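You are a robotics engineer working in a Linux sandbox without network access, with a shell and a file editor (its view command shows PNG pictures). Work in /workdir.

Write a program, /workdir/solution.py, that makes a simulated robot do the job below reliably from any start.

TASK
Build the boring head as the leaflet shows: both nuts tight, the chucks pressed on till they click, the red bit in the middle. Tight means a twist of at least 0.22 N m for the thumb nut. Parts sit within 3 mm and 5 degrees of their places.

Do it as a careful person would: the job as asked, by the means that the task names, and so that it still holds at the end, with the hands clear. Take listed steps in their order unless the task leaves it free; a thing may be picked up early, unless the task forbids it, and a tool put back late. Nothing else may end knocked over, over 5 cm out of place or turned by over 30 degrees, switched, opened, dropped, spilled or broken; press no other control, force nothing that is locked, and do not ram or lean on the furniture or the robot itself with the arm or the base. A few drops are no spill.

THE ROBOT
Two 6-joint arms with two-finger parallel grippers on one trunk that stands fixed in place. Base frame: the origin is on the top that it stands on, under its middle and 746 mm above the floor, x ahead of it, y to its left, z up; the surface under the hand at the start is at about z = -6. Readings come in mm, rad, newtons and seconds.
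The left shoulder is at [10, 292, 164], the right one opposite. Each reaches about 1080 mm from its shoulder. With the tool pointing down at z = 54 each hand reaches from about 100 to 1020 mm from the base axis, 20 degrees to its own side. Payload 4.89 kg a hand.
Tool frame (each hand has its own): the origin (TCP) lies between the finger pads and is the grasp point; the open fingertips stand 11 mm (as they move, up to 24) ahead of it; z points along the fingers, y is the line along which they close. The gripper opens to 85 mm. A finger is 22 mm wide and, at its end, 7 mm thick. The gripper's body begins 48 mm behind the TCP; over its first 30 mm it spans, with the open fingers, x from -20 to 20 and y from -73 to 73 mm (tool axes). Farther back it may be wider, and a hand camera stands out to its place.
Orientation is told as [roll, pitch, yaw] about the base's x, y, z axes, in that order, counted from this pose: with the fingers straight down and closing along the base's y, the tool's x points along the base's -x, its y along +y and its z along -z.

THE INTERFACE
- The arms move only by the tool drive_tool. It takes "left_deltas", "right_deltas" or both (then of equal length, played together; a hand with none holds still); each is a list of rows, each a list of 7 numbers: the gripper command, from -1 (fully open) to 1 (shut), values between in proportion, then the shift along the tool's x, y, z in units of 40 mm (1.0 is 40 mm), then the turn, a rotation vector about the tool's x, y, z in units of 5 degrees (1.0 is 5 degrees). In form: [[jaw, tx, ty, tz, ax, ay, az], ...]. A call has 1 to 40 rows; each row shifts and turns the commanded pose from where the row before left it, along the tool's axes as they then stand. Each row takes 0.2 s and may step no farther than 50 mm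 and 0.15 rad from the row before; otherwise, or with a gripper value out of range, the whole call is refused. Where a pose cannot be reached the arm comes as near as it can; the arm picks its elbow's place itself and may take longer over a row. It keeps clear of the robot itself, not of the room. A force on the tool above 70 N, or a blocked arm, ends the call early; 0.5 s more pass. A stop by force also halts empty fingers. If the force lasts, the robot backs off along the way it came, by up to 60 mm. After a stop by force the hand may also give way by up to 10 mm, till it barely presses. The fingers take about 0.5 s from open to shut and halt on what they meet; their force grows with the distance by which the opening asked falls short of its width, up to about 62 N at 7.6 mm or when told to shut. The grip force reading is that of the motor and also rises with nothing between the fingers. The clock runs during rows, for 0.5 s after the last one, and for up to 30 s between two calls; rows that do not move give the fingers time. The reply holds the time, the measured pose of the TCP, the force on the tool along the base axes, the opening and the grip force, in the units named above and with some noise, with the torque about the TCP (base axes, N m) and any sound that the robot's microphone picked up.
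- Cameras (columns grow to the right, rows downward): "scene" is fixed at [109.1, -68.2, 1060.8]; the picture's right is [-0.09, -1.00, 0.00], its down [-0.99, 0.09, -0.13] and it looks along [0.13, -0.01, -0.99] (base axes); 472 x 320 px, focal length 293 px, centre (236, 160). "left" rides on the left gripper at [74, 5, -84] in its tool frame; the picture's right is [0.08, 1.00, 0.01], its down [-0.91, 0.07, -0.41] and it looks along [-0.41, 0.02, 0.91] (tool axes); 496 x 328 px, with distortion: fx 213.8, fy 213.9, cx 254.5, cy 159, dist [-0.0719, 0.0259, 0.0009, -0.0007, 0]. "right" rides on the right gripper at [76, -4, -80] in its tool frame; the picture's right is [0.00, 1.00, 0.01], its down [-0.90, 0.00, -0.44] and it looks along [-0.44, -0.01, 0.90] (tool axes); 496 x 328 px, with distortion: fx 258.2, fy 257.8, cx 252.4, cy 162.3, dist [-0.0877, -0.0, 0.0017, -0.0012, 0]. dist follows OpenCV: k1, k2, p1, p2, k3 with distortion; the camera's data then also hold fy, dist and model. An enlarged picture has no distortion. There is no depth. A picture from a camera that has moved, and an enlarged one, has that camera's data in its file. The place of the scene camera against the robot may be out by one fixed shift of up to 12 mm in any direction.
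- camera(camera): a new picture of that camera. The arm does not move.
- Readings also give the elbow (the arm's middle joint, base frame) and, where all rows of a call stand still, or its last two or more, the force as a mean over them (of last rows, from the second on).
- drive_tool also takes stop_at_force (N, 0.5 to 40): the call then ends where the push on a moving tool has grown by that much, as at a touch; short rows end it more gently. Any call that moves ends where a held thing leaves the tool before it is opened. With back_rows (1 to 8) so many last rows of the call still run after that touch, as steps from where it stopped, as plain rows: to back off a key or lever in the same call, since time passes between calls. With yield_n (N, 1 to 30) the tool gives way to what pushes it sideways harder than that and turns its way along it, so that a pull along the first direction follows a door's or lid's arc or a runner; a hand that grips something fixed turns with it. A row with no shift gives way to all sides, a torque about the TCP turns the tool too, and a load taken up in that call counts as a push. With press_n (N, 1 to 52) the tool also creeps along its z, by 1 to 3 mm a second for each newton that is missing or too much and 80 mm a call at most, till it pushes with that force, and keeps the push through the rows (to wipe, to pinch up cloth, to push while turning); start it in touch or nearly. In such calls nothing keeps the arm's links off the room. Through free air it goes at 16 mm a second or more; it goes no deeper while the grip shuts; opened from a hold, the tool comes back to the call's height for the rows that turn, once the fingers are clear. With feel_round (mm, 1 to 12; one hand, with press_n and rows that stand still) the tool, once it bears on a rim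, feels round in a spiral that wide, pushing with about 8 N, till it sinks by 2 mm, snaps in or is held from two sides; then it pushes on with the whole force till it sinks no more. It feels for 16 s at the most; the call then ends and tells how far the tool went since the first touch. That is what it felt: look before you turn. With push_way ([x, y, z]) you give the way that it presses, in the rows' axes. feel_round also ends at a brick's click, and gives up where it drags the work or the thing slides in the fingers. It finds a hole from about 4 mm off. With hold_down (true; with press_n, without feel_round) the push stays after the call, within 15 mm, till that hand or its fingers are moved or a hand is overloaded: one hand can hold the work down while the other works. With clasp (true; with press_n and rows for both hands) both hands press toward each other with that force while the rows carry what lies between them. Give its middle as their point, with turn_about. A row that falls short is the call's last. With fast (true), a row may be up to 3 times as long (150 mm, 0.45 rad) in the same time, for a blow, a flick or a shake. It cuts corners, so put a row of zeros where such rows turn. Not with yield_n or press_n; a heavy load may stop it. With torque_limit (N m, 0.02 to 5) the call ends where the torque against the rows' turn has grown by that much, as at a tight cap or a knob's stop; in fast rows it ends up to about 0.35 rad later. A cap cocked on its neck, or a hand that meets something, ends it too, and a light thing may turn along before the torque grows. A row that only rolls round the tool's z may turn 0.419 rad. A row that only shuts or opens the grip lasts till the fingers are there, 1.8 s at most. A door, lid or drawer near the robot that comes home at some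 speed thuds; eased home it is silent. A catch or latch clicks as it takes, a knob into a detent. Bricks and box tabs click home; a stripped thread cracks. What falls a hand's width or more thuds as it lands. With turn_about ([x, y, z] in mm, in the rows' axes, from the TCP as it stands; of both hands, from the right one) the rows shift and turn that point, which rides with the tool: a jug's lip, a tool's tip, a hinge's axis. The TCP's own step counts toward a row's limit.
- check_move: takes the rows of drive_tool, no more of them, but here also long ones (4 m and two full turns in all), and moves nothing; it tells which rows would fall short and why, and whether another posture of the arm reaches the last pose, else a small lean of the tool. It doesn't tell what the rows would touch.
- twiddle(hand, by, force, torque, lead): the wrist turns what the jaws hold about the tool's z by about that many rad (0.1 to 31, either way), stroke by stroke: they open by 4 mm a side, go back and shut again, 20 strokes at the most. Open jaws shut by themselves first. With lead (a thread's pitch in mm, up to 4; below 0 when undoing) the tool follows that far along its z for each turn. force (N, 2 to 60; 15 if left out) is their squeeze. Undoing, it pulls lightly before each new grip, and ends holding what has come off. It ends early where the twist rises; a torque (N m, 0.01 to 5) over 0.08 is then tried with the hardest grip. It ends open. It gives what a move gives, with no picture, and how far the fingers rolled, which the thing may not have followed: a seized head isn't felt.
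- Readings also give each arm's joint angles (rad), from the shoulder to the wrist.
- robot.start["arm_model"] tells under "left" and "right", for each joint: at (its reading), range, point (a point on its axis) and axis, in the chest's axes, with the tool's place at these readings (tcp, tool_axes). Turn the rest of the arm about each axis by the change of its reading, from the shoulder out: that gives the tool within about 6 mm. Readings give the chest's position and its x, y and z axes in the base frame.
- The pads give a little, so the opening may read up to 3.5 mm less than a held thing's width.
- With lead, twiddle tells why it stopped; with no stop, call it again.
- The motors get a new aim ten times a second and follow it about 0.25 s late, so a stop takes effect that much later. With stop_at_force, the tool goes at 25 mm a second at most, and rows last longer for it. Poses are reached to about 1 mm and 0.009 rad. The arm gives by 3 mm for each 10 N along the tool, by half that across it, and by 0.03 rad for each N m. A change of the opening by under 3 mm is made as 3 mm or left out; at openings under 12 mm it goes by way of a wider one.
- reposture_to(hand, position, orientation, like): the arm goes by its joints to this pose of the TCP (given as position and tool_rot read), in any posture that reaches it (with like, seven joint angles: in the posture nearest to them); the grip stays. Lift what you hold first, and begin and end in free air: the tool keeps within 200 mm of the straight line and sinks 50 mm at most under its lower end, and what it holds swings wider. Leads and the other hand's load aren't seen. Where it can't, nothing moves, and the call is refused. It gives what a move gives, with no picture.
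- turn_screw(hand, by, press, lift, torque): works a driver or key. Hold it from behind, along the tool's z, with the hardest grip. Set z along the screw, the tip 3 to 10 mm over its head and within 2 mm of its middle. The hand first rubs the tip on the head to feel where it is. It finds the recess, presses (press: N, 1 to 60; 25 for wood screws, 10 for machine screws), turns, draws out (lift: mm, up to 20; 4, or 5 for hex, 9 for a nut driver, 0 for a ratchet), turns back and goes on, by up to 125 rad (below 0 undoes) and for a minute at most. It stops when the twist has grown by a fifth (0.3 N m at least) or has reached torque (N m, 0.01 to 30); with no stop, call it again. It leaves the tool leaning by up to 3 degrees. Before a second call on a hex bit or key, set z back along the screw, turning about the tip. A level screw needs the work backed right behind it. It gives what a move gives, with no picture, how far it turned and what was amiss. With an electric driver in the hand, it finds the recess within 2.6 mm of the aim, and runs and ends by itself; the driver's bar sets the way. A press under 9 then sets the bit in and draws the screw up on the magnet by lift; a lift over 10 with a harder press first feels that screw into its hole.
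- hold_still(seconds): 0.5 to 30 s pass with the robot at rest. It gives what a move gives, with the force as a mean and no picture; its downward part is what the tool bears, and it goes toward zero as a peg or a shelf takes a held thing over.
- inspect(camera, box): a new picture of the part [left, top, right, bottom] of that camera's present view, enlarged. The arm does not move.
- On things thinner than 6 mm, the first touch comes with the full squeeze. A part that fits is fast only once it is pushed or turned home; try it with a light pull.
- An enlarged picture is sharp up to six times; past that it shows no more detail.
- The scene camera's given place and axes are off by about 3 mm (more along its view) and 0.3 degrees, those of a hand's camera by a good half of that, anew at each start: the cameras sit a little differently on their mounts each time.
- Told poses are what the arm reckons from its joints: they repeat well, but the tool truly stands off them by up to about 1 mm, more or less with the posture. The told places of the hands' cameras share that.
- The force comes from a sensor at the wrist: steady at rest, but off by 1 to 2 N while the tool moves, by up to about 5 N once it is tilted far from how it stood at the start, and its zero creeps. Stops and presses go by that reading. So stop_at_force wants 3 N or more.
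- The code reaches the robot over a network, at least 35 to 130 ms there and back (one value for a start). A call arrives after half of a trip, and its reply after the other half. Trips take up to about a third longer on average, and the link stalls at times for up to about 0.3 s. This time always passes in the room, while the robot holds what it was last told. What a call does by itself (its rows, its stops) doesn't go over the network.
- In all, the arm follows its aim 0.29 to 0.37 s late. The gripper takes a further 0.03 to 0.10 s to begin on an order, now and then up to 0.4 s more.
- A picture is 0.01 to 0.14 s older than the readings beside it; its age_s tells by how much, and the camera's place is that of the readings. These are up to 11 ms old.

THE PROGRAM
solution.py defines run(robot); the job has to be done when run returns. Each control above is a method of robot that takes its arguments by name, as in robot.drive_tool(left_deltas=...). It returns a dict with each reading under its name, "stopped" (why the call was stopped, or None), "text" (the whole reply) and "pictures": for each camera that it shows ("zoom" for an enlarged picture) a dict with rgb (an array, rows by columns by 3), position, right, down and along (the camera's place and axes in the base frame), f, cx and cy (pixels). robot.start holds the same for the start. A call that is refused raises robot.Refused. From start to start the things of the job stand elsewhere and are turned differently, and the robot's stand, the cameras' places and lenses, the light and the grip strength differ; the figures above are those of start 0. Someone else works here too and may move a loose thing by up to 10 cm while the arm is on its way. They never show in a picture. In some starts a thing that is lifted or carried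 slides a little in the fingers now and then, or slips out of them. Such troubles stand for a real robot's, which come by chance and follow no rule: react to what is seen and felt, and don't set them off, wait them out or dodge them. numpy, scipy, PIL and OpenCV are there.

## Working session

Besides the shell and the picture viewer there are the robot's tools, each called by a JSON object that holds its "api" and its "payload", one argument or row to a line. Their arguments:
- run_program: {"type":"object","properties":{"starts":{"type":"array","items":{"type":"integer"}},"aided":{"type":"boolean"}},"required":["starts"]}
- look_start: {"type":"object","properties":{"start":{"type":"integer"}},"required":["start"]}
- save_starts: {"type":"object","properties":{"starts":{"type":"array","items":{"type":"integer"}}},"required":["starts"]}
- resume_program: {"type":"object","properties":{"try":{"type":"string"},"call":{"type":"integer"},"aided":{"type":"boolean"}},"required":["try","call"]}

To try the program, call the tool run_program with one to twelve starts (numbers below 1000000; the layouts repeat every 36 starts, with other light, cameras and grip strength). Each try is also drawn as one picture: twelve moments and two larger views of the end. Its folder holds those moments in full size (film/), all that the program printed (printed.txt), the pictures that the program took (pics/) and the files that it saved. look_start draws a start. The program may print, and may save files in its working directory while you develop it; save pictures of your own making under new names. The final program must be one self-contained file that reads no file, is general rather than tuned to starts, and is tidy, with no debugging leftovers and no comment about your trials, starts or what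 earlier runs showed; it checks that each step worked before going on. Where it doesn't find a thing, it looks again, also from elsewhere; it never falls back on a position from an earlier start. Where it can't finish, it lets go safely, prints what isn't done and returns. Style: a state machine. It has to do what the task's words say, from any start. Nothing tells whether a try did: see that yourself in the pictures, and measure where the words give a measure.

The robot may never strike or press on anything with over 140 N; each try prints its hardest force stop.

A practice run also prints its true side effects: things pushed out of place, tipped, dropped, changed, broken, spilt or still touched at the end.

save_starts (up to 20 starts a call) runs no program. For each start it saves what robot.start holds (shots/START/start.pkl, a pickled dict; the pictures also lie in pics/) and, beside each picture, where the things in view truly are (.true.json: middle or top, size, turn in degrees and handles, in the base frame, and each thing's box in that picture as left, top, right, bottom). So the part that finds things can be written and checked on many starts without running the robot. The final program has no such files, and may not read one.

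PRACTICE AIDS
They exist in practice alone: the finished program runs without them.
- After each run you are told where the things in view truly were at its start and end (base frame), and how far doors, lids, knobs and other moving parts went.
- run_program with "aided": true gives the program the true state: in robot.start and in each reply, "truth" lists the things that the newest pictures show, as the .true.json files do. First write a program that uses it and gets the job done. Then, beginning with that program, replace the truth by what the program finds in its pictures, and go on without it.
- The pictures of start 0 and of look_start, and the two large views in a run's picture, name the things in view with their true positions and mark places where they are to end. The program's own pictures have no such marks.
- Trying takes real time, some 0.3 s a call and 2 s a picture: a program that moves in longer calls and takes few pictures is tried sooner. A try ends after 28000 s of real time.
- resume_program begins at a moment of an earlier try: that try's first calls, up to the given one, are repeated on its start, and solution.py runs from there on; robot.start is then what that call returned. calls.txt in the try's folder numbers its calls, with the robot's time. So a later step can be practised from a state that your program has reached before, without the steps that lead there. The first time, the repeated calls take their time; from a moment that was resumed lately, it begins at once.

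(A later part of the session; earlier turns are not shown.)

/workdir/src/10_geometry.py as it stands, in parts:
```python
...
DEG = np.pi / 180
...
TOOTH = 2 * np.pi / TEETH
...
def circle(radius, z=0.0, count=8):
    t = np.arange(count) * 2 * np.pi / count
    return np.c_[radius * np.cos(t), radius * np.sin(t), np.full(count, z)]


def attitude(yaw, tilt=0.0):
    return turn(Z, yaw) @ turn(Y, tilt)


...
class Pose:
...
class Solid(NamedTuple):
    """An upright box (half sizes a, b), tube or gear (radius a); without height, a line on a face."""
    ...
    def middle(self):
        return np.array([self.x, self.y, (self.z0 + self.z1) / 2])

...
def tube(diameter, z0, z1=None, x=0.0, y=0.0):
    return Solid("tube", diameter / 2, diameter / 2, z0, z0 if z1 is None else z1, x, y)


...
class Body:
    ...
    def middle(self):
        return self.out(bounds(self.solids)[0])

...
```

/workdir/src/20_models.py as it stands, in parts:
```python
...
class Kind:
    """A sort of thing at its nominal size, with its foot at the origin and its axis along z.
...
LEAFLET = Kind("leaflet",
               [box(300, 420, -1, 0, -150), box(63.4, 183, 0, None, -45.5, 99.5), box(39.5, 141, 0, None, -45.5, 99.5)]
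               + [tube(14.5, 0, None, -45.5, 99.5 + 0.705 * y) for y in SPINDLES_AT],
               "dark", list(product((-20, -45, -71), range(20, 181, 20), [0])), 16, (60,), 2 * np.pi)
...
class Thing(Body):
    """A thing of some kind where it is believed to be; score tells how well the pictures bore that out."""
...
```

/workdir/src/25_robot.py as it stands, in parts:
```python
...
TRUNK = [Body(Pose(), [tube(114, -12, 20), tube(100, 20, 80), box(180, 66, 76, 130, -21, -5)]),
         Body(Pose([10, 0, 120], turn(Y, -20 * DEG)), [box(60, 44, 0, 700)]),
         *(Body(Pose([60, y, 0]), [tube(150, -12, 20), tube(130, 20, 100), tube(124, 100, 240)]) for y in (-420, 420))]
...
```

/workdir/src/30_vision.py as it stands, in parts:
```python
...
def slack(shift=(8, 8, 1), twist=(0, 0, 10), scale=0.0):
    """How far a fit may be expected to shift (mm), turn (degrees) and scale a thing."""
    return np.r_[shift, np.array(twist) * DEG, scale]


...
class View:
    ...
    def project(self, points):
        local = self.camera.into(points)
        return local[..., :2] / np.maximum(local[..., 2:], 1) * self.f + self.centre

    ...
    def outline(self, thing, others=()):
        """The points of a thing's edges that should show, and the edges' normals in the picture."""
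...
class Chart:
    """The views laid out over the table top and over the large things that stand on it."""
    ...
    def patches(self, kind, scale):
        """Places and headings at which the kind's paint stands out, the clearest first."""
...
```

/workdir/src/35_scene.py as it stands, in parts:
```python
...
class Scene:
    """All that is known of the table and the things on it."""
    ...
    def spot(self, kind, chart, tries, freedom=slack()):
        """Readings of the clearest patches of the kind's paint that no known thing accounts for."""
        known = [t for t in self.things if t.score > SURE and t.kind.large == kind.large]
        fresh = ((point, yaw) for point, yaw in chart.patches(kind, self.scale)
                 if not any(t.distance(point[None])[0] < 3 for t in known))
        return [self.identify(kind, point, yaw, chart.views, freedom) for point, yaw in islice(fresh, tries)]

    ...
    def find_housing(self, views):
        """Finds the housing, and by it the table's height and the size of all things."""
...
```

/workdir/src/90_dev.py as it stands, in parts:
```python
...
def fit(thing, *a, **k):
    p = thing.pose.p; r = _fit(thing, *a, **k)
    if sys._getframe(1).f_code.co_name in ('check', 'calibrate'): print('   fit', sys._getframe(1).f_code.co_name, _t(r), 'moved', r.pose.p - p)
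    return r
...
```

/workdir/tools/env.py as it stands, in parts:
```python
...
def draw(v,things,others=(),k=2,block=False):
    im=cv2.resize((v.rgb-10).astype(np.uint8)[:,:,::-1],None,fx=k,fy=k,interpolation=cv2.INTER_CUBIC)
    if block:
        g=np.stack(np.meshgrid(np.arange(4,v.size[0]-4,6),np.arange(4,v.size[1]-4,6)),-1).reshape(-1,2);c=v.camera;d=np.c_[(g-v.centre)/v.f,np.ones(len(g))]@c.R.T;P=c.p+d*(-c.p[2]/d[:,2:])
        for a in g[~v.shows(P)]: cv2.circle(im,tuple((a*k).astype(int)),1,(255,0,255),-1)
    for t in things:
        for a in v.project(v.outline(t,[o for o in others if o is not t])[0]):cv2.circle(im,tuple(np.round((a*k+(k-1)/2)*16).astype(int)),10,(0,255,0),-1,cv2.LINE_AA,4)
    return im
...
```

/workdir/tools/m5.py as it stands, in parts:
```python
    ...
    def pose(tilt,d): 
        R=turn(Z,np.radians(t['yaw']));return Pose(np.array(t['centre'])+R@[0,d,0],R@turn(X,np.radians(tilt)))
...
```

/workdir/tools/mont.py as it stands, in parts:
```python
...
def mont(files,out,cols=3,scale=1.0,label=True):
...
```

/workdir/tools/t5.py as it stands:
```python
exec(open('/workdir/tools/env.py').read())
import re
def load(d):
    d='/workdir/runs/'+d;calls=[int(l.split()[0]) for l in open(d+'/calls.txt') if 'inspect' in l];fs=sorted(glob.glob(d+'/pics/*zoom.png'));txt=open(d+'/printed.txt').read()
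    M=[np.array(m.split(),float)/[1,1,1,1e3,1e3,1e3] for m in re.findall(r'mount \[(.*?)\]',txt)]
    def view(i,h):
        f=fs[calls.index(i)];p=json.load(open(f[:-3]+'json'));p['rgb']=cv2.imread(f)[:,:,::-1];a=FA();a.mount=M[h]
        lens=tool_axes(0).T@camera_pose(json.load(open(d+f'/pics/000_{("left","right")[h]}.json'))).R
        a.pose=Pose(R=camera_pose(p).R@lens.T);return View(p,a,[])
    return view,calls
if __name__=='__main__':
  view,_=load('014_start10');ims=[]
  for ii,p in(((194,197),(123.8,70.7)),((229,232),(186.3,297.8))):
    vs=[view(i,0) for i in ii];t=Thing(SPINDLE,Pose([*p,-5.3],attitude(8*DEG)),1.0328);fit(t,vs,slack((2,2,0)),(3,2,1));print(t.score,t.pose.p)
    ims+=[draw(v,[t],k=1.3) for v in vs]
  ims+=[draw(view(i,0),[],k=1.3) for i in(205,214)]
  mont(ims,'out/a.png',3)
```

View /workdir/out/a.png

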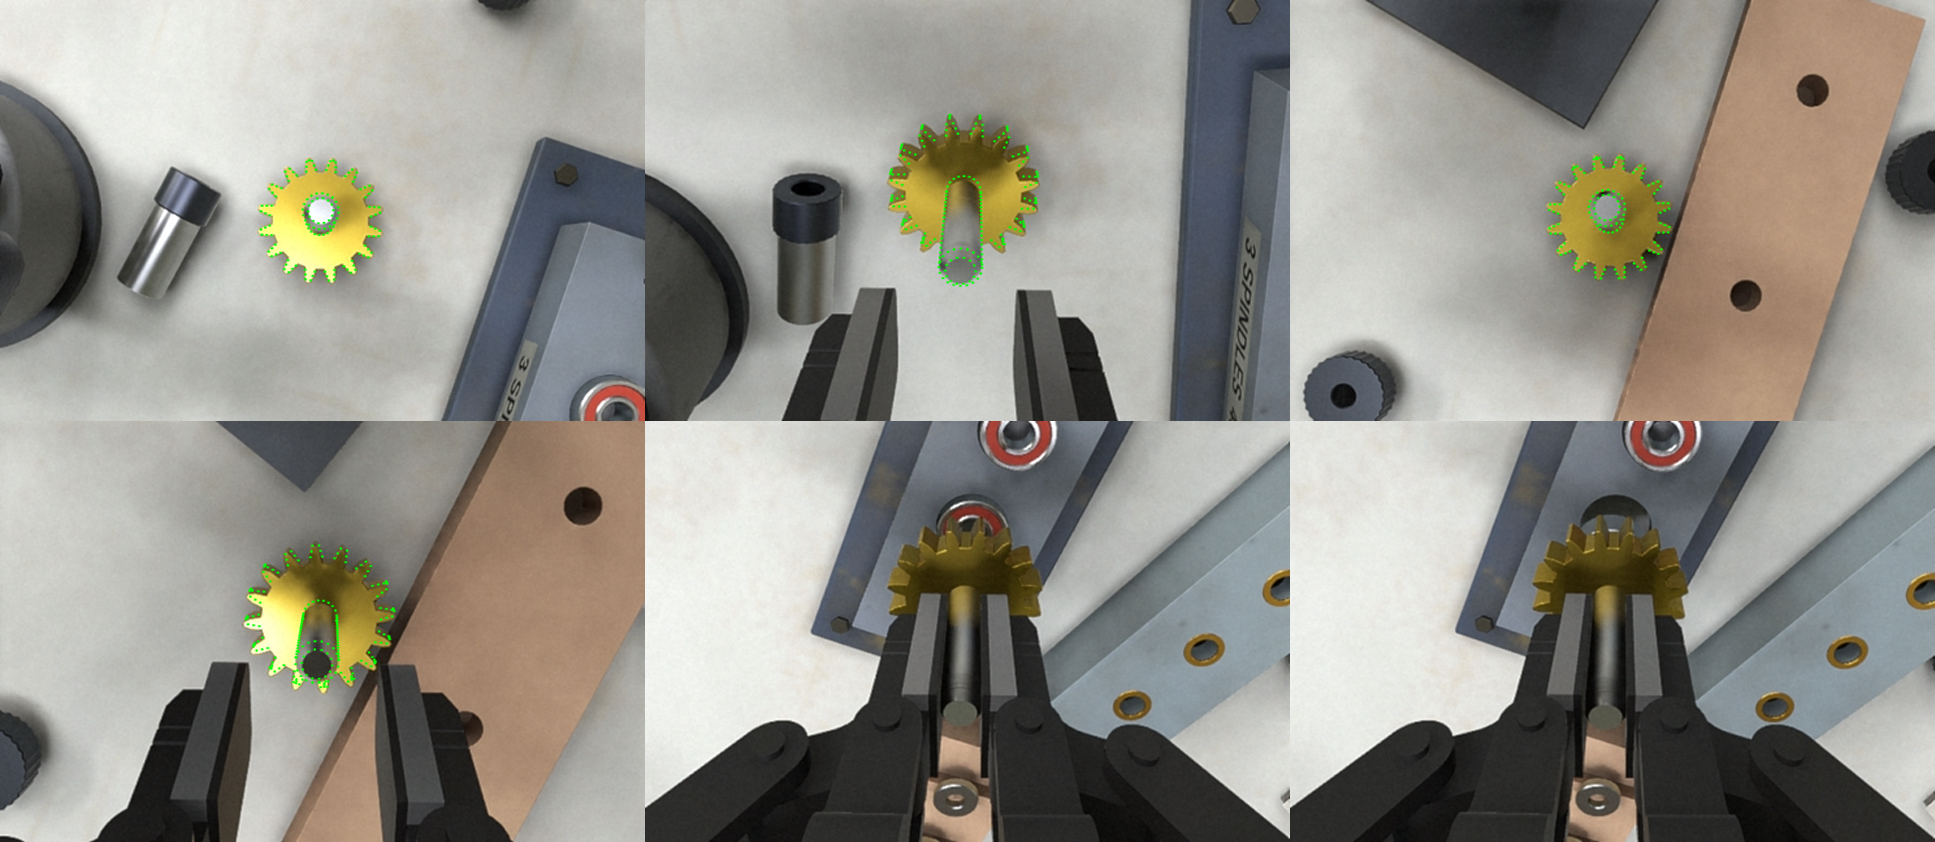

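```bash
cd /workdir && export OMP_NUM_THREADS=1 OPENBLAS_NUM_THREADS=1 && cat > tools/t6.py <<'E'
__name__='x';exec(open('/workdir/tools/t5.py').read())
view,_=load('014_start10')
sets=[([view(i,0) for i in ii],p) for ii,p in(((194,197),(123.8,70.7)),((229,232),(186.3,297.8)))]
def kind(z0,z1,r): return Kind("spindle",[tube(10, 1.5, z0), Solid("gear", r, r, z0, z1), tube(10, z1, 61.5), tube(7, 0), tube(7, 63)],"yellow", circle(16, 15.4), 5, (0, 37, 113), TOOTH)
for r in(21.7,22,22.3):
  print(r,[(z1,[round(float(fit(Thing(kind(11.4,z1,r),Pose([*p,-5.3],attitude(8*DEG)),1.0328),vs,slack((2,2,0)),(2,1)).score),2) for vs,p in sets]) for z1 in(20,21,22,23,24,25)])
ims=[]
for vs,p in sets:
    t=fit(Thing(kind(11.4,23,22),Pose([*p,-5.3],attitude(8*DEG)),1.0328),vs,slack((2,2,0)),(2,1));v=vs[1];c=(v.project(t.middle)*3).astype(int)
    ims+=[draw(v,x,k=3)[c[1]-250:c[1]+230,c[0]-220:c[0]+220] for x in([],[t])]
mont(ims,'out/a.png',4)
E
python3 tools/t6.py; grep . runs/014_start10/printed.txt | sed -n '130,215p' | grep -v 'plans\|>CHOOSE\|>EXAM\|>PICK' | sed 's/  */ /g; s/it sank and bears.*measured one/SANK/; s/the [a-z]* tool went since the first touch//' | cut -c1-200
```

```text
21.7 [(20, [0.67, 0.7]), (21, [0.72, 0.73]), (22, [0.76, 0.76]), (23, [0.76, 0.76]), (24, [0.72, 0.75]), (25, [0.65, 0.72])]
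22 [(20, [0.7, 0.71]), (21, [0.75, 0.75]), (22, [0.79, 0.76]), (23, [0.78, 0.77]), (24, [0.73, 0.75]), (25, [0.67, 0.71])]
22.3 [(20, [0.69, 0.7]), (21, [0.75, 0.73]), (22, [0.78, 0.74]), (23, [0.76, 0.74]), (24, [0.71, 0.71]), (25, [0.65, 0.67])]
 confirm True spindle 0.74 [186.4 297.5 29.7] t0 y8 moved [ 0.1 -0.3 2.3]
 #235 dr {'stop_at_force': 5} p[189.6 294. 55.8] F[ 0. 1.1 -0.5] o24.8 
397s #237 >INSERT l spindle
 inhand spindle 0.61 foot [-1. -0.1 -1. ] rot [ 0.1 -2.2 -1.2]
 #242 dr {'stop_at_force': 4.0} p[261.2 -19.1 80.7] F[1.6 1.3 0.4] o10.0 TOUCH 
 foot-home spindle [-0.2 0.2 1.8]
406s #243 >FASTEN l spindle
 #248 dr {'stop_at_force': 4.0} p[264.7 -16.8 108.4] F[ 0. 0.1 -0.2] o0.0 TOUCH 
 #249 dr {'press_n': 30} p[266. -17.7 108.1] F[-1.2 2.2 30.3] o0.0 
 touch -0.89
416s #250 >CHECK l spindle
 fit check spindle 0.72 [264. -16.1 55. ] t0 y-77 moved [-0.6 0. 2.4]
The spindle at -41 mm is seated.
 confirm True spindle 0.77 [387.2 375.4 27.3] t0 y6 moved [ 0.2 -0.1 -2.8]
 confirm True spindle 0.73 [387.2 375.1 30.8] t0 y6 moved [ 0. -0.3 3.5]
 #261 dr {'stop_at_force': 5} p[386.8 375.9 52.4] F[-0.2 0.1 0.5] o24.4 
434s #263 >INSERT l spindle
 inhand spindle 0.58 foot [-0.2 -0.1 0.8] rot [ 0. 0.5 -0.5]
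 #268 dr {'stop_at_force': 4.0} p[256. 25. 78.1] F[-0.6 0. 0.2] o10.4 TOUCH 
 foot-home spindle [ 0.9 -0. 3.8]
443s #269 >FASTEN l spindle
 #274 dr {'stop_at_force': 4.0} p[255.1 24.2 109.1] F[0.6 0.2 0.4] o0.0 TOUCH 
 #275 dr {'press_n': 30} p[256. 23.2 109.2] F[-2. 3.4 31.8] o0.0 
 touch +0.21
453s #276 >CHECK l spindle
 fit check spindle 0.72 [255.9 24. 55.4] t0 y2 moved [ 0.4 -0.2 2.8]
The spindle at +0 mm is seated.
 confirm True spindle 0.59 [ 172.6 -129.7 27.4] t0 y5 moved [-1.5 0.3 -8.2]
 confirm True spindle 0.71 [ 173. -129.9 36.2] t2 y5 moved [ 0.4 -0.2 8.8]
 #289 dr {'stop_at_force': 5} p[ 172.5 -130.6 59.1] F[0.3 0.3 0.5] o24.4 
479s #291 >INSERT r spindle
 inhand spindle 0.61 foot [-2.1 0.1 0. ] rot [ 0. -2.6 -0.3]
 #296 dr {'stop_at_force': 4.0} p[247. 64.1 95.9] F[0.2 0.6 0.2] o10.4 TOUCH 
 #297 dr {'press_n': 8, 'feel_round': 4} p[247.6 63.2 95.7] F[0.4 2.6 7. ] o10.4 [': [0.6, -0.9, -0.2]']
 #298 dr {'press_n': 8, 'feel_round': 4} p[248. 62.3 95.7] F[1.2 1.6 6.4] o10.4 [': [0.5, -0.8, -0.1]']
 #299 dr {'press_n': 8, 'feel_round': 4} p[248.1 61.1 95.7] F[0.7 1.2 4.7] o10.4 [': [0.2, -1.5, -0.1]']
INSERT: the spindle stands 20.0 mm over its seat
536s #299 >RECOVER r spindle
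538s #300 >INSERT r spindle
 inhand spindle 0.59 foot [-2.4 -0.2 0.1] rot [ 0. -3. 0.3]
 #305 dr {'stop_at_force': 4.0} p[247.2 65. 95.7] F[0.1 0.3 0.4] o10.4 TOUCH 
 #306 dr {'press_n': 8, 'feel_round': 4} p[247.5 63.9 95.4] F[1.7 2. 6.2] o10.4 [': [0.3, -1.1, -0.1]']
 #307 dr {'press_n': 8, 'feel_round': 4} p[247.1 63.5 95.4] F[ 1.5 -1.7 7.3] o10.4 [': [-0.4, -0.5, 0.0]']
 #308 dr {'press_n': 8, 'feel_round': 4} p[245.6 63.3 95.3] F[ 1.8 -0.7 6.1] o10.0 [': [-1.5, -0.1, -0.1]']
INSERT: the spindle stands 19.6 mm over its seat
593s #308 >RECOVER r spindle
594s #309 >LAY_DOWN r spindle
 inhand spindle 0.59 foot [-2. 0. -0.2] rot [ 0. -3.2 2.1]
 #313 dr {'stop_at_force': 4.0} p[ 174.5 -128. 58.3] F[-0.4 0.4 0.5] o10.0 TOUCH 
 confirm True spindle 0.72 [ 173.9 -128.4 27.5] t0 y6 moved [-0.5 -0.2 -7.8]
 confirm True spindle 0.69 [ 174.5 -128.1 34.3] t0 y6 moved [0.6 0.3 6.8]
 #324 dr {'stop_at_force': 5} p[ 175.3 -126.9 56.3] F[-0.3 0.2 -0.5] o24.4 
618s #326 >INSERT r spindle
 inhand spindle 0.62 foot [-2.3 0. -0.5] rot [ 0. -3.1 -0.3]
 #331 dr {'stop_at_force': 4.0} p[247.1 65.5 93.5] F[-0.3 -0.1 0.5] o10.0 TOUCH 
 #332 dr {'press_n': 8, 'feel_round': 4} p[246.1 65.5 93.6] F[ 1.2 -1.2 6.6] o10.0 [': [-0.8, -0.2, 0.0]']
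 #333 dr {'press_n': 8, 'feel_round': 4} p[246.4 64.5 93.4] F[0.7 1.1 4.2] o10.0 [': [0.1, -0.8, -0.1]']
 #334 dr {'press_n': 8, 'feel_round': 4} p[244.7 64.2 93.4] F[ 0.1 -0.6 7.3] o10.0 [': [-1.5, -0.2, -0.1]']
INSERT: the spindle stands 18.7 mm over its seat
675s #334 >RECOVER r spindle
```

View /workdir/out/a.png

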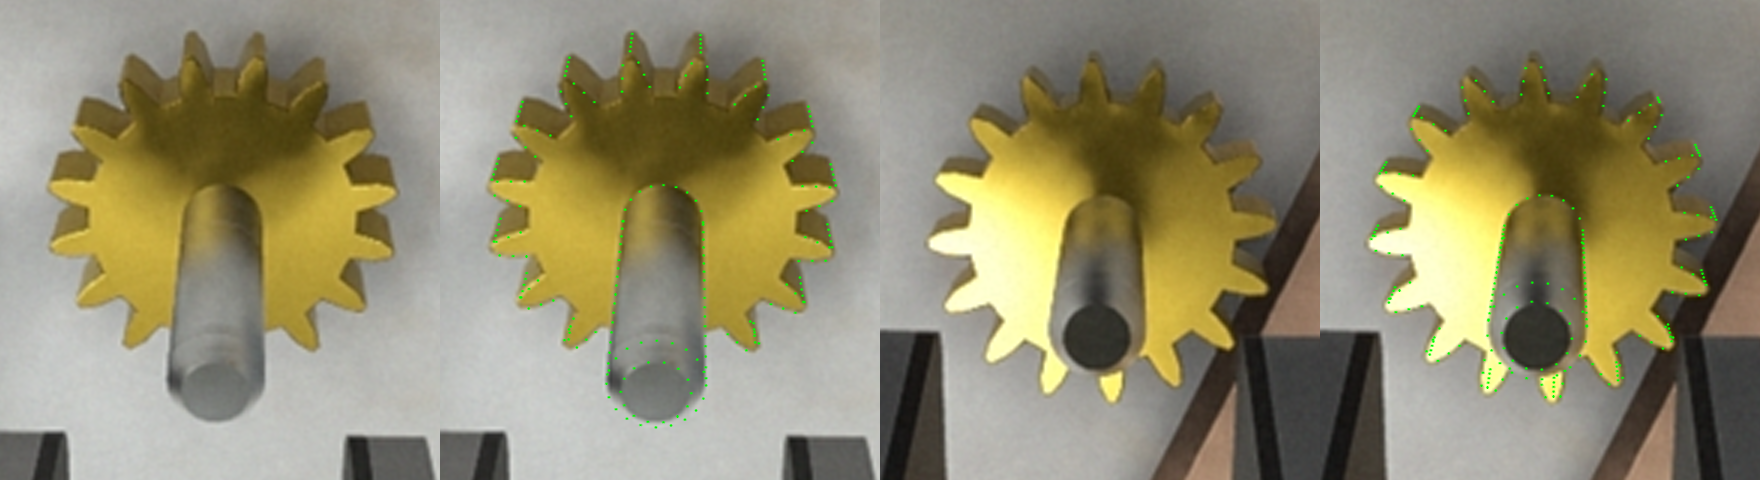

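```bash
cd /workdir; grep . runs/014_start2/printed.txt | sed -n '1,175p' | grep -v 'plans\|>CHOOSE\|>EXAM\|>PICK\|>FAST\|>CHECK\|fit calib\|found h\|seated\|confirm True bear' | sed "s/  */ /g; s/it sank and bears.*measured one/SANK/; s/the [a-z]* tool went since the first touch//; s/{'stop_at_force': [0-9.]*}//" | cut -c1-160
```

```text
0s #2 >SURVEY l 
30s #44 >CALIBRATE l 
 #68 dr  p[314.7 35.1 44.9] F[ 0.1 -0.1 1.4] o0.0 TOUCH 
 touch +1.59
 mount [ 0.1 -0.8 -1.6 -3.5 0.6 4.9] offset [0. 0. 0.] s 0.9446 [312.4 16.5 -7.2]
90s #69 >CALIBRATE l 
 #93 dr  p[315.1 35.1 44.9] F[-0.1 0. 0.1] o0.0 TOUCH 
 touch +0.13
 mount [ 0.9 1.2 -0.1 -0.6 0.6 -1. ] offset [0.2 0.1 0. ] s 0.9446 [312.4 16.5 -7.2]
 #103 dr  p[225.4 49.5 21.9] F[-0.3 -0.6 -0.6] o38.9 
164s #105 >INSERT r bearing
 inhand bearing 0.82 foot [-0.6 -0.1 1.5] rot [ 0. 0.2 -0. ]
 #110 dr  p[306.4 -21.2 48.4] F[-0.8 -1. 0.4] o24.4 TOUCH 
 #111 dr {'press_n': 8, 'feel_round': 4} p[306.3 -20.6 48.2] F[-0.2 -0.4 0.3] o24.4 SANK [': [-0.1, 0.4, -0.4]']
 #112 dr {'press_n': 8, 'feel_round': 4} p[306.2 -20.5 47.9] F[-0.3 -1. 0.1] o24.4 SANK [': [0.0, 0.2, -0.3]']
 #113 dr {'press_n': 8, 'feel_round': 4} p[306.2 -20.7 47.3] F[-0.8 -0.1 0.1] o24.4 SANK [': [0.1, -0.2, -0.4]']
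 foot-home bearing [0.1 0.4 2.7]
 #119 dr  p[307.1 -20.5 53.4] F[-0.3 -0.4 0.7] o0.0 TOUCH 
 #120 dr {'press_n': 52} p[307.1 -20.4 50.3] F[-11.9 -8.2 50.4] o0.0 
 touch -0.27
 fit check bearing 0.85 [306.7 -20.6 20.4] t0 y-70 moved [ 0.4 0.2 -0.7]
 #132 dr  p[415.4 -88.3 21.4] F[-0.8 -0.9 -0.4] o38.4 
213s #134 >INSERT r bearing
 inhand bearing 0.83 foot [-1. -0.1 1.7] rot [-0. 0.5 0. ]
 #139 dr  p[312.3 16.2 44.8] F[-0.2 -0.6 0.4] o23.9 TOUCH 
 foot-home bearing [0.2 0.2 0.7]
 #145 dr  p[312.3 16.3 50.3] F[-0.6 -0.7 0.3] o0.0 TOUCH 
 #146 dr {'press_n': 52} p[312.4 16.3 50.2] F[ -8.2 -11.6 51.7] o0.0 
 touch -0.37
 fit check bearing 0.85 [312.6 16.7 21.3] t0 y6 moved [0.2 0.1 0.2]
 #160 dr  p[417.6 412.7 22.1] F[-0.2 -0.2 0. ] o38.4 
255s #162 >INSERT l bearing
 inhand bearing 0.77 foot [-1.3 -0.1 1. ] rot [-0. 0.8 0.2]
 #167 dr  p[318.5 54.1 49. ] F[ 0.1 -0.3 -1.4] o24.4 TOUCH 
 #168 dr {'press_n': 8, 'feel_round': 4} p[318.1 54.6 48.5] F[-0.7 0.4 -0.2] o24.4 SANK [': [-0.7, 0.5, -0.3]']
 #169 dr {'press_n': 8, 'feel_round': 4} p[317.8 54.7 48.3] F[ 0.2 -0.4 0.7] o24.4 SANK [': [-0.3, 0.1, -0.2]']
 #170 dr {'press_n': 8, 'feel_round': 4} p[318.4 55.1 48. ] F[ 1.2 -0.2 0.1] o24.4 SANK [': [0.6, 0.5, -0.3]']
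 foot-home bearing [0.4 0.7 3.2]
 #176 dr  p[318.8 53.5 53.9] F[ 0. -0.8 1. ] o0.0 TOUCH 
 #177 dr {'press_n': 52} p[318.9 52.9 50.3] F[-9.6 4.6 48.5] o0.0 
 touch -0.27
 fit check bearing 0.80 [318.6 53.8 21.1] t0 y-113 moved [ 0.1 -0. 0. ]
 confirm True spindle 0.80 [110.1 130.7 21.1] t0 y6 moved [ 0.8 0.5 -4.1]
 confirm True spindle 0.75 [110.3 130.5 25.5] t0 y6 moved [ 0.2 -0.2 4.4]
 #189 dr  p[110.8 130.8 48.4] F[-0.1 -0.8 0.3] o23.1 
306s #191 >INSERT l spindle
 inhand spindle 0.61 foot [-2.3 -0.1 0.4] rot [-0. -5. 0.3]
 #196 dr  p[306.3 -20.5 79.7] F[1.9 0. 0.5] o9.2 TOUCH 
 #197 dr {'press_n': 8, 'feel_round': 4} p[307.9 -19.2 71.4] F[-0.7 -1.2 0.6] o9.2 SANK [': [0.8, 1.4, 0.1]']
 foot-home spindle [1.3 0.5 3.6]
 #203 dr  p[306.5 -21. 99.7] F[ 0.4 -0.9 0.6] o0.0 TOUCH 
 #204 dr {'press_n': 30} p[307.2 -21.8 99.6] F[-2.4 2. 30.2] o0.0 
 touch +0.29
 fit check spindle 0.71 [306.8 -20.7 48.7] t0 y35 moved [0.5 0. 3. ]
 confirm True spindle 0.80 [124.3 200.4 21.1] t0 y14 moved [ 0.7 0.4 -0.5]
 confirm True spindle 0.78 [124.5 200.2 24.4] t0 y-8 moved [ 0.1 -0.2 3.3]
 #216 dr  p[128.9 197.2 50.7] F[ 0.2 -0.3 0.6] o23.5 
346s #218 >INSERT l spindle
 inhand spindle 0.65 foot [-0.6 -0. -0.6] rot [ 0. -1.9 -0.1]
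 #223 dr  p[317.9 15.7 81.9] F[ 0.1 -0.3 0.7] o9.2 TOUCH 
 #224 dr {'press_n': 8, 'feel_round': 4} p[318.8 17.1 79.1] F[-0.9 -5.5 7.8] o9.2 [': [0.6, 1.6, -2.9]']
 #225 dr {'press_n': 5} p[318.7 17.4 79.1] F[ 0.7 -5.3 5. ] o9.2 
 #226 dr {'press_n': 5} p[318.6 17.4 79.1] F[-0.1 -5.1 4.9] o9.2 
INSERT: the spindle stands 7.0 mm over its seat
384s #226 >RECOVER l spindle
386s #227 >INSERT l spindle
 inhand spindle 0.62 foot [-1. 0.2 -0.1] rot [ 0.1 -1.9 -3.5]
 #232 dr  p[317.7 16.1 84.4] F[ 0. -0.9 0.9] o9.2 TOUCH 
 #233 dr {'press_n': 8, 'feel_round': 4} p[319.5 16.8 78.8] F[-0.4 -0.6 1. ] o9.2 SANK [': [1.5, 0.6, -5.6]']
 #234 dr {'press_n': 5} p[319.9 16.7 78.5] F[-0.2 -1.6 4.8] o9.2 
 #235 dr {'press_n': 5} p[320. 16.1 78. ] F[-2.1 0.4 6. ] o9.2 
INSERT: the spindle stands 6.0 mm over its seat
410s #235 >RECOVER l spindle
412s #236 >LAY_DOWN l spindle
 inhand spindle 0.63 foot [-0.4 0.3 -0.9] rot [ 0.1 -1.9 -2.9]
 #240 dr  p[200.7 14.9 55.7] F[ 0.1 -0.8 0.2] o9.2 TOUCH 
 confirm True spindle 0.77 [491.2 394.7 22.7] t0 y3 moved [ 2. 1.4 -3.3]
 confirm True spindle 0.73 [491.4 394.7 25. ] t0 y3 moved [ 0.2 -0. 2.3]
 #251 dr  p[491.4 394.6 47. ] F[ 0.1 -0.7 -0.1] o23.9 
436s #253 >INSERT l spindle
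 inhand spindle 0.61 foot [-3. -0.1 0.7] rot [-0. -4.3 -1.1]
 #258 dr  p[312.2 16.2 69.7] F[ 0.3 -0.7 0.8] o9.2 TOUCH 
 foot-home spindle [-0.4 -0.5 1.8]
 #264 dr  p[312.2 16.2 98.6] F[-1. -0.4 4.1] o0.0 TOUCH 
 #265 dr {'press_n': 30} p[313.9 15.1 98.5] F[-1. 0. 30.3] o0.0 
 touch -0.81
 fit check spindle 0.73 [312.2 15.9 48.7] t0 y-42 moved [-0.2 -0.7 3. ]
 confirm True spindle 0.83 [195.1 17.7 22.7] t0 y3 moved [-0.9 0.2 -6.6]
 confirm True spindle 0.69 [195.4 17.4 27.4] t1 y3 moved [ 0.2 -0.3 4.7]
 #277 dr  p[195.3 16.5 49.9] F[-0.1 -0.7 0.2] o23.5 
471s #279 >INSERT l spindle
```

```bash
cd /workdir && rm out/a.png; export OMP_NUM_THREADS=1 OPENBLAS_NUM_THREADS=1 && cat > tools/t6.py <<'E'
__name__='x';exec(open('/workdir/tools/t5.py').read())
ims=[]
for d in('014_start0','014_start10'):
    view,calls=load(d);vs=[view(i,int(k<12)) for k,i in enumerate(calls[:24])]
    for v in vs:v.blockers=TRUNK
    sc=Scene();sc.find_housing(vs);ch=Chart(vs,sc)
    print([(p.round().tolist(),round(y/DEG)) for p,y in islice(ch.patches(LEAFLET,sc.scale),14)])
    r=sc.spot(LEAFLET,ch,8);print([(round(float(t.score),2),t.middle.round().tolist(),round(t.pose.yaw/DEG)) for t in r])
    t=max((t for t in r if t.middle[0]>500),key=lambda t:t.score,default=None)
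    if t: ims+=[draw(v,[t],k=1) for v in sorted(vs,key=lambda v:-len(v.outline(t)[0]))[:4]]
mont(ims,'out/a.png',4)
E
python3 tools/t6.py
```

```text
[([534.0, -282.0, 32.0], 172), ([528.0, -318.0, 32.0], 172), ([540.0, -246.0, 32.0], 172), ([162.0, -417.0, 32.0], 0), ([162.0, -465.0, 32.0], 0), ([84.0, 330.0, 32.0], 92), ([525.0, -354.0, 32.0], 172), ([543.0, -210.0, 32.0], 172), ([150.0, -378.0, 32.0], 4), ([153.0, 393.0, 32.0], 0), ([165.0, -501.0, 32.0], 4), ([48.0, 327.0, 32.0], 88), ([120.0, 333.0, 32.0], 128), ([549.0, -528.0, 32.0], 28)]
[(0.42, [588.0, -199.0, 119.0], 171), (0.39, [585.0, -218.0, 119.0], 171), (0.4, [596.0, -156.0, 122.0], 172), (0.42, [226.0, -309.0, 118.0], 179), (0.37, [227.0, -337.0, 119.0], 179), (0.27, [168.0, 259.0, 116.0], 91), (0.31, [489.0, -422.0, 119.0], -9), (0.36, [598.0, -146.0, 120.0], 171)]
[([525.0, 39.0, 36.0], 8), ([147.0, -405.0, 36.0], 4), ([-87.0, 408.0, 36.0], 0), ([69.0, -327.0, 36.0], 84), ([-54.0, 423.0, 36.0], 24), ([531.0, 3.0, 36.0], 12), ([150.0, -441.0, 36.0], 4), ([156.0, 390.0, 36.0], 4), ([-18.0, 321.0, 36.0], 100), ([522.0, 75.0, 36.0], 8), ([90.0, 330.0, 36.0], 92), ([105.0, -330.0, 36.0], 80), ([-87.0, 369.0, 36.0], 0), ([-84.0, 444.0, 36.0], 0)]
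[(0.48, [564.0, 147.0, 126.0], -172), (0.26, [192.0, -296.0, 131.0], -174), (0.15, [-138.0, 308.0, 129.0], -4), (0.34, [-40.0, -247.0, 130.0], -91), (0.2, [-18.0, 547.0, 129.0], -164), (0.49, [565.0, 122.0, 130.0], -171), (0.28, [199.0, -320.0, 129.0], -178), (0.38, [230.0, 486.0, 128.0], -178)]
```

View /workdir/out/a.png

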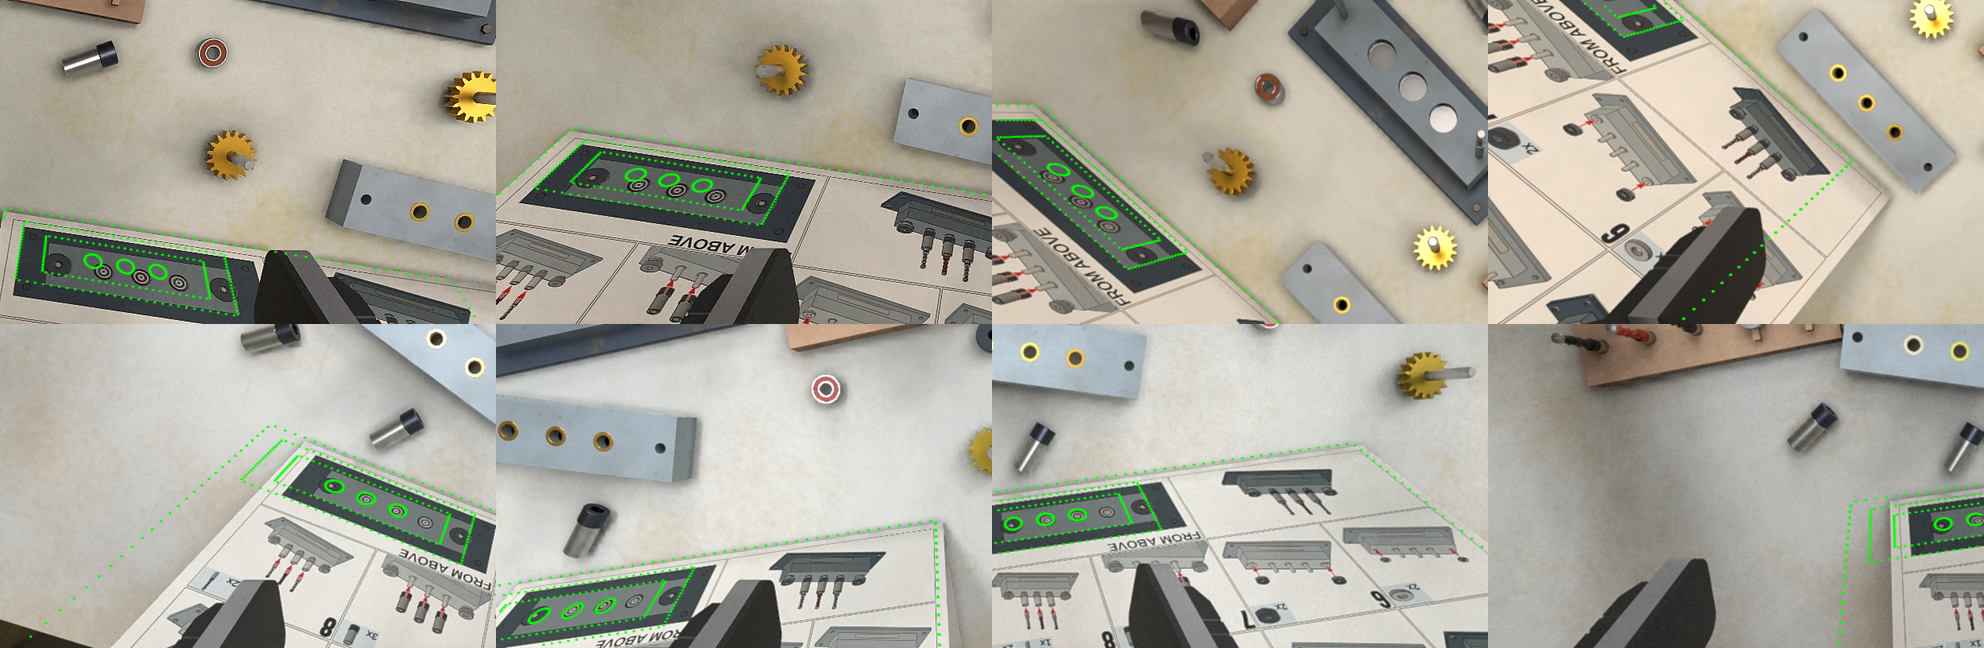

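```bash
cd /workdir && python3 - <<'E'
import json,glob
o=[]
for s in list(range(20))+[36,37,40,44,72,73]:
    t=[x for c in('scene','left','right') for x in json.load(open(f'shots/{s}/pics/000_{c}.true.json'))['things']]
    g=lambda n:next((x['size'] for x in t if x['name']==n),[0]*3)
    o.append((s,round(g('gear cover')[0]/200,2),g('head leaflet')))
print(o)
E
```

```text
[(0, 0.95, [453.0, 208.0, 286.0]), (1, 1.08, [0, 0, 0]), (2, 0.94, [0, 0, 0]), (3, 0.95, [0, 0, 0]), (4, 1.06, [0, 0, 0]), (5, 1.08, [409.0, 187.0, 258.0]), (6, 0.97, [393.0, 180.0, 248.0]), (7, 1.05, [0, 0, 0]), (8, 1.03, [0, 0, 0]), (9, 0.93, [0, 0, 0]), (10, 1.03, [0, 0, 0]), (11, 0.95, [440.0, 202.0, 278.0]), (12, 1.07, [408.0, 187.0, 258.0]), (13, 0.94, [0, 0, 0]), (14, 0.99, [0, 0, 0]), (15, 0.97, [0, 0, 0]), (16, 0.99, [435.0, 199.0, 275.0]), (17, 1.04, [0, 0, 0]), (18, 1.02, [394.0, 181.0, 249.0]), (19, 0.97, [417.0, 191.0, 263.0]), (36, 0.95, [453.0, 208.0, 286.0]), (37, 1.08, [419.0, 192.0, 264.0]), (40, 1.06, [0, 0, 0]), (44, 1.03, [411.0, 188.0, 259.0]), (72, 0.95, [453.0, 208.0, 286.0]), (73, 1.08, [0, 0, 0])]
```

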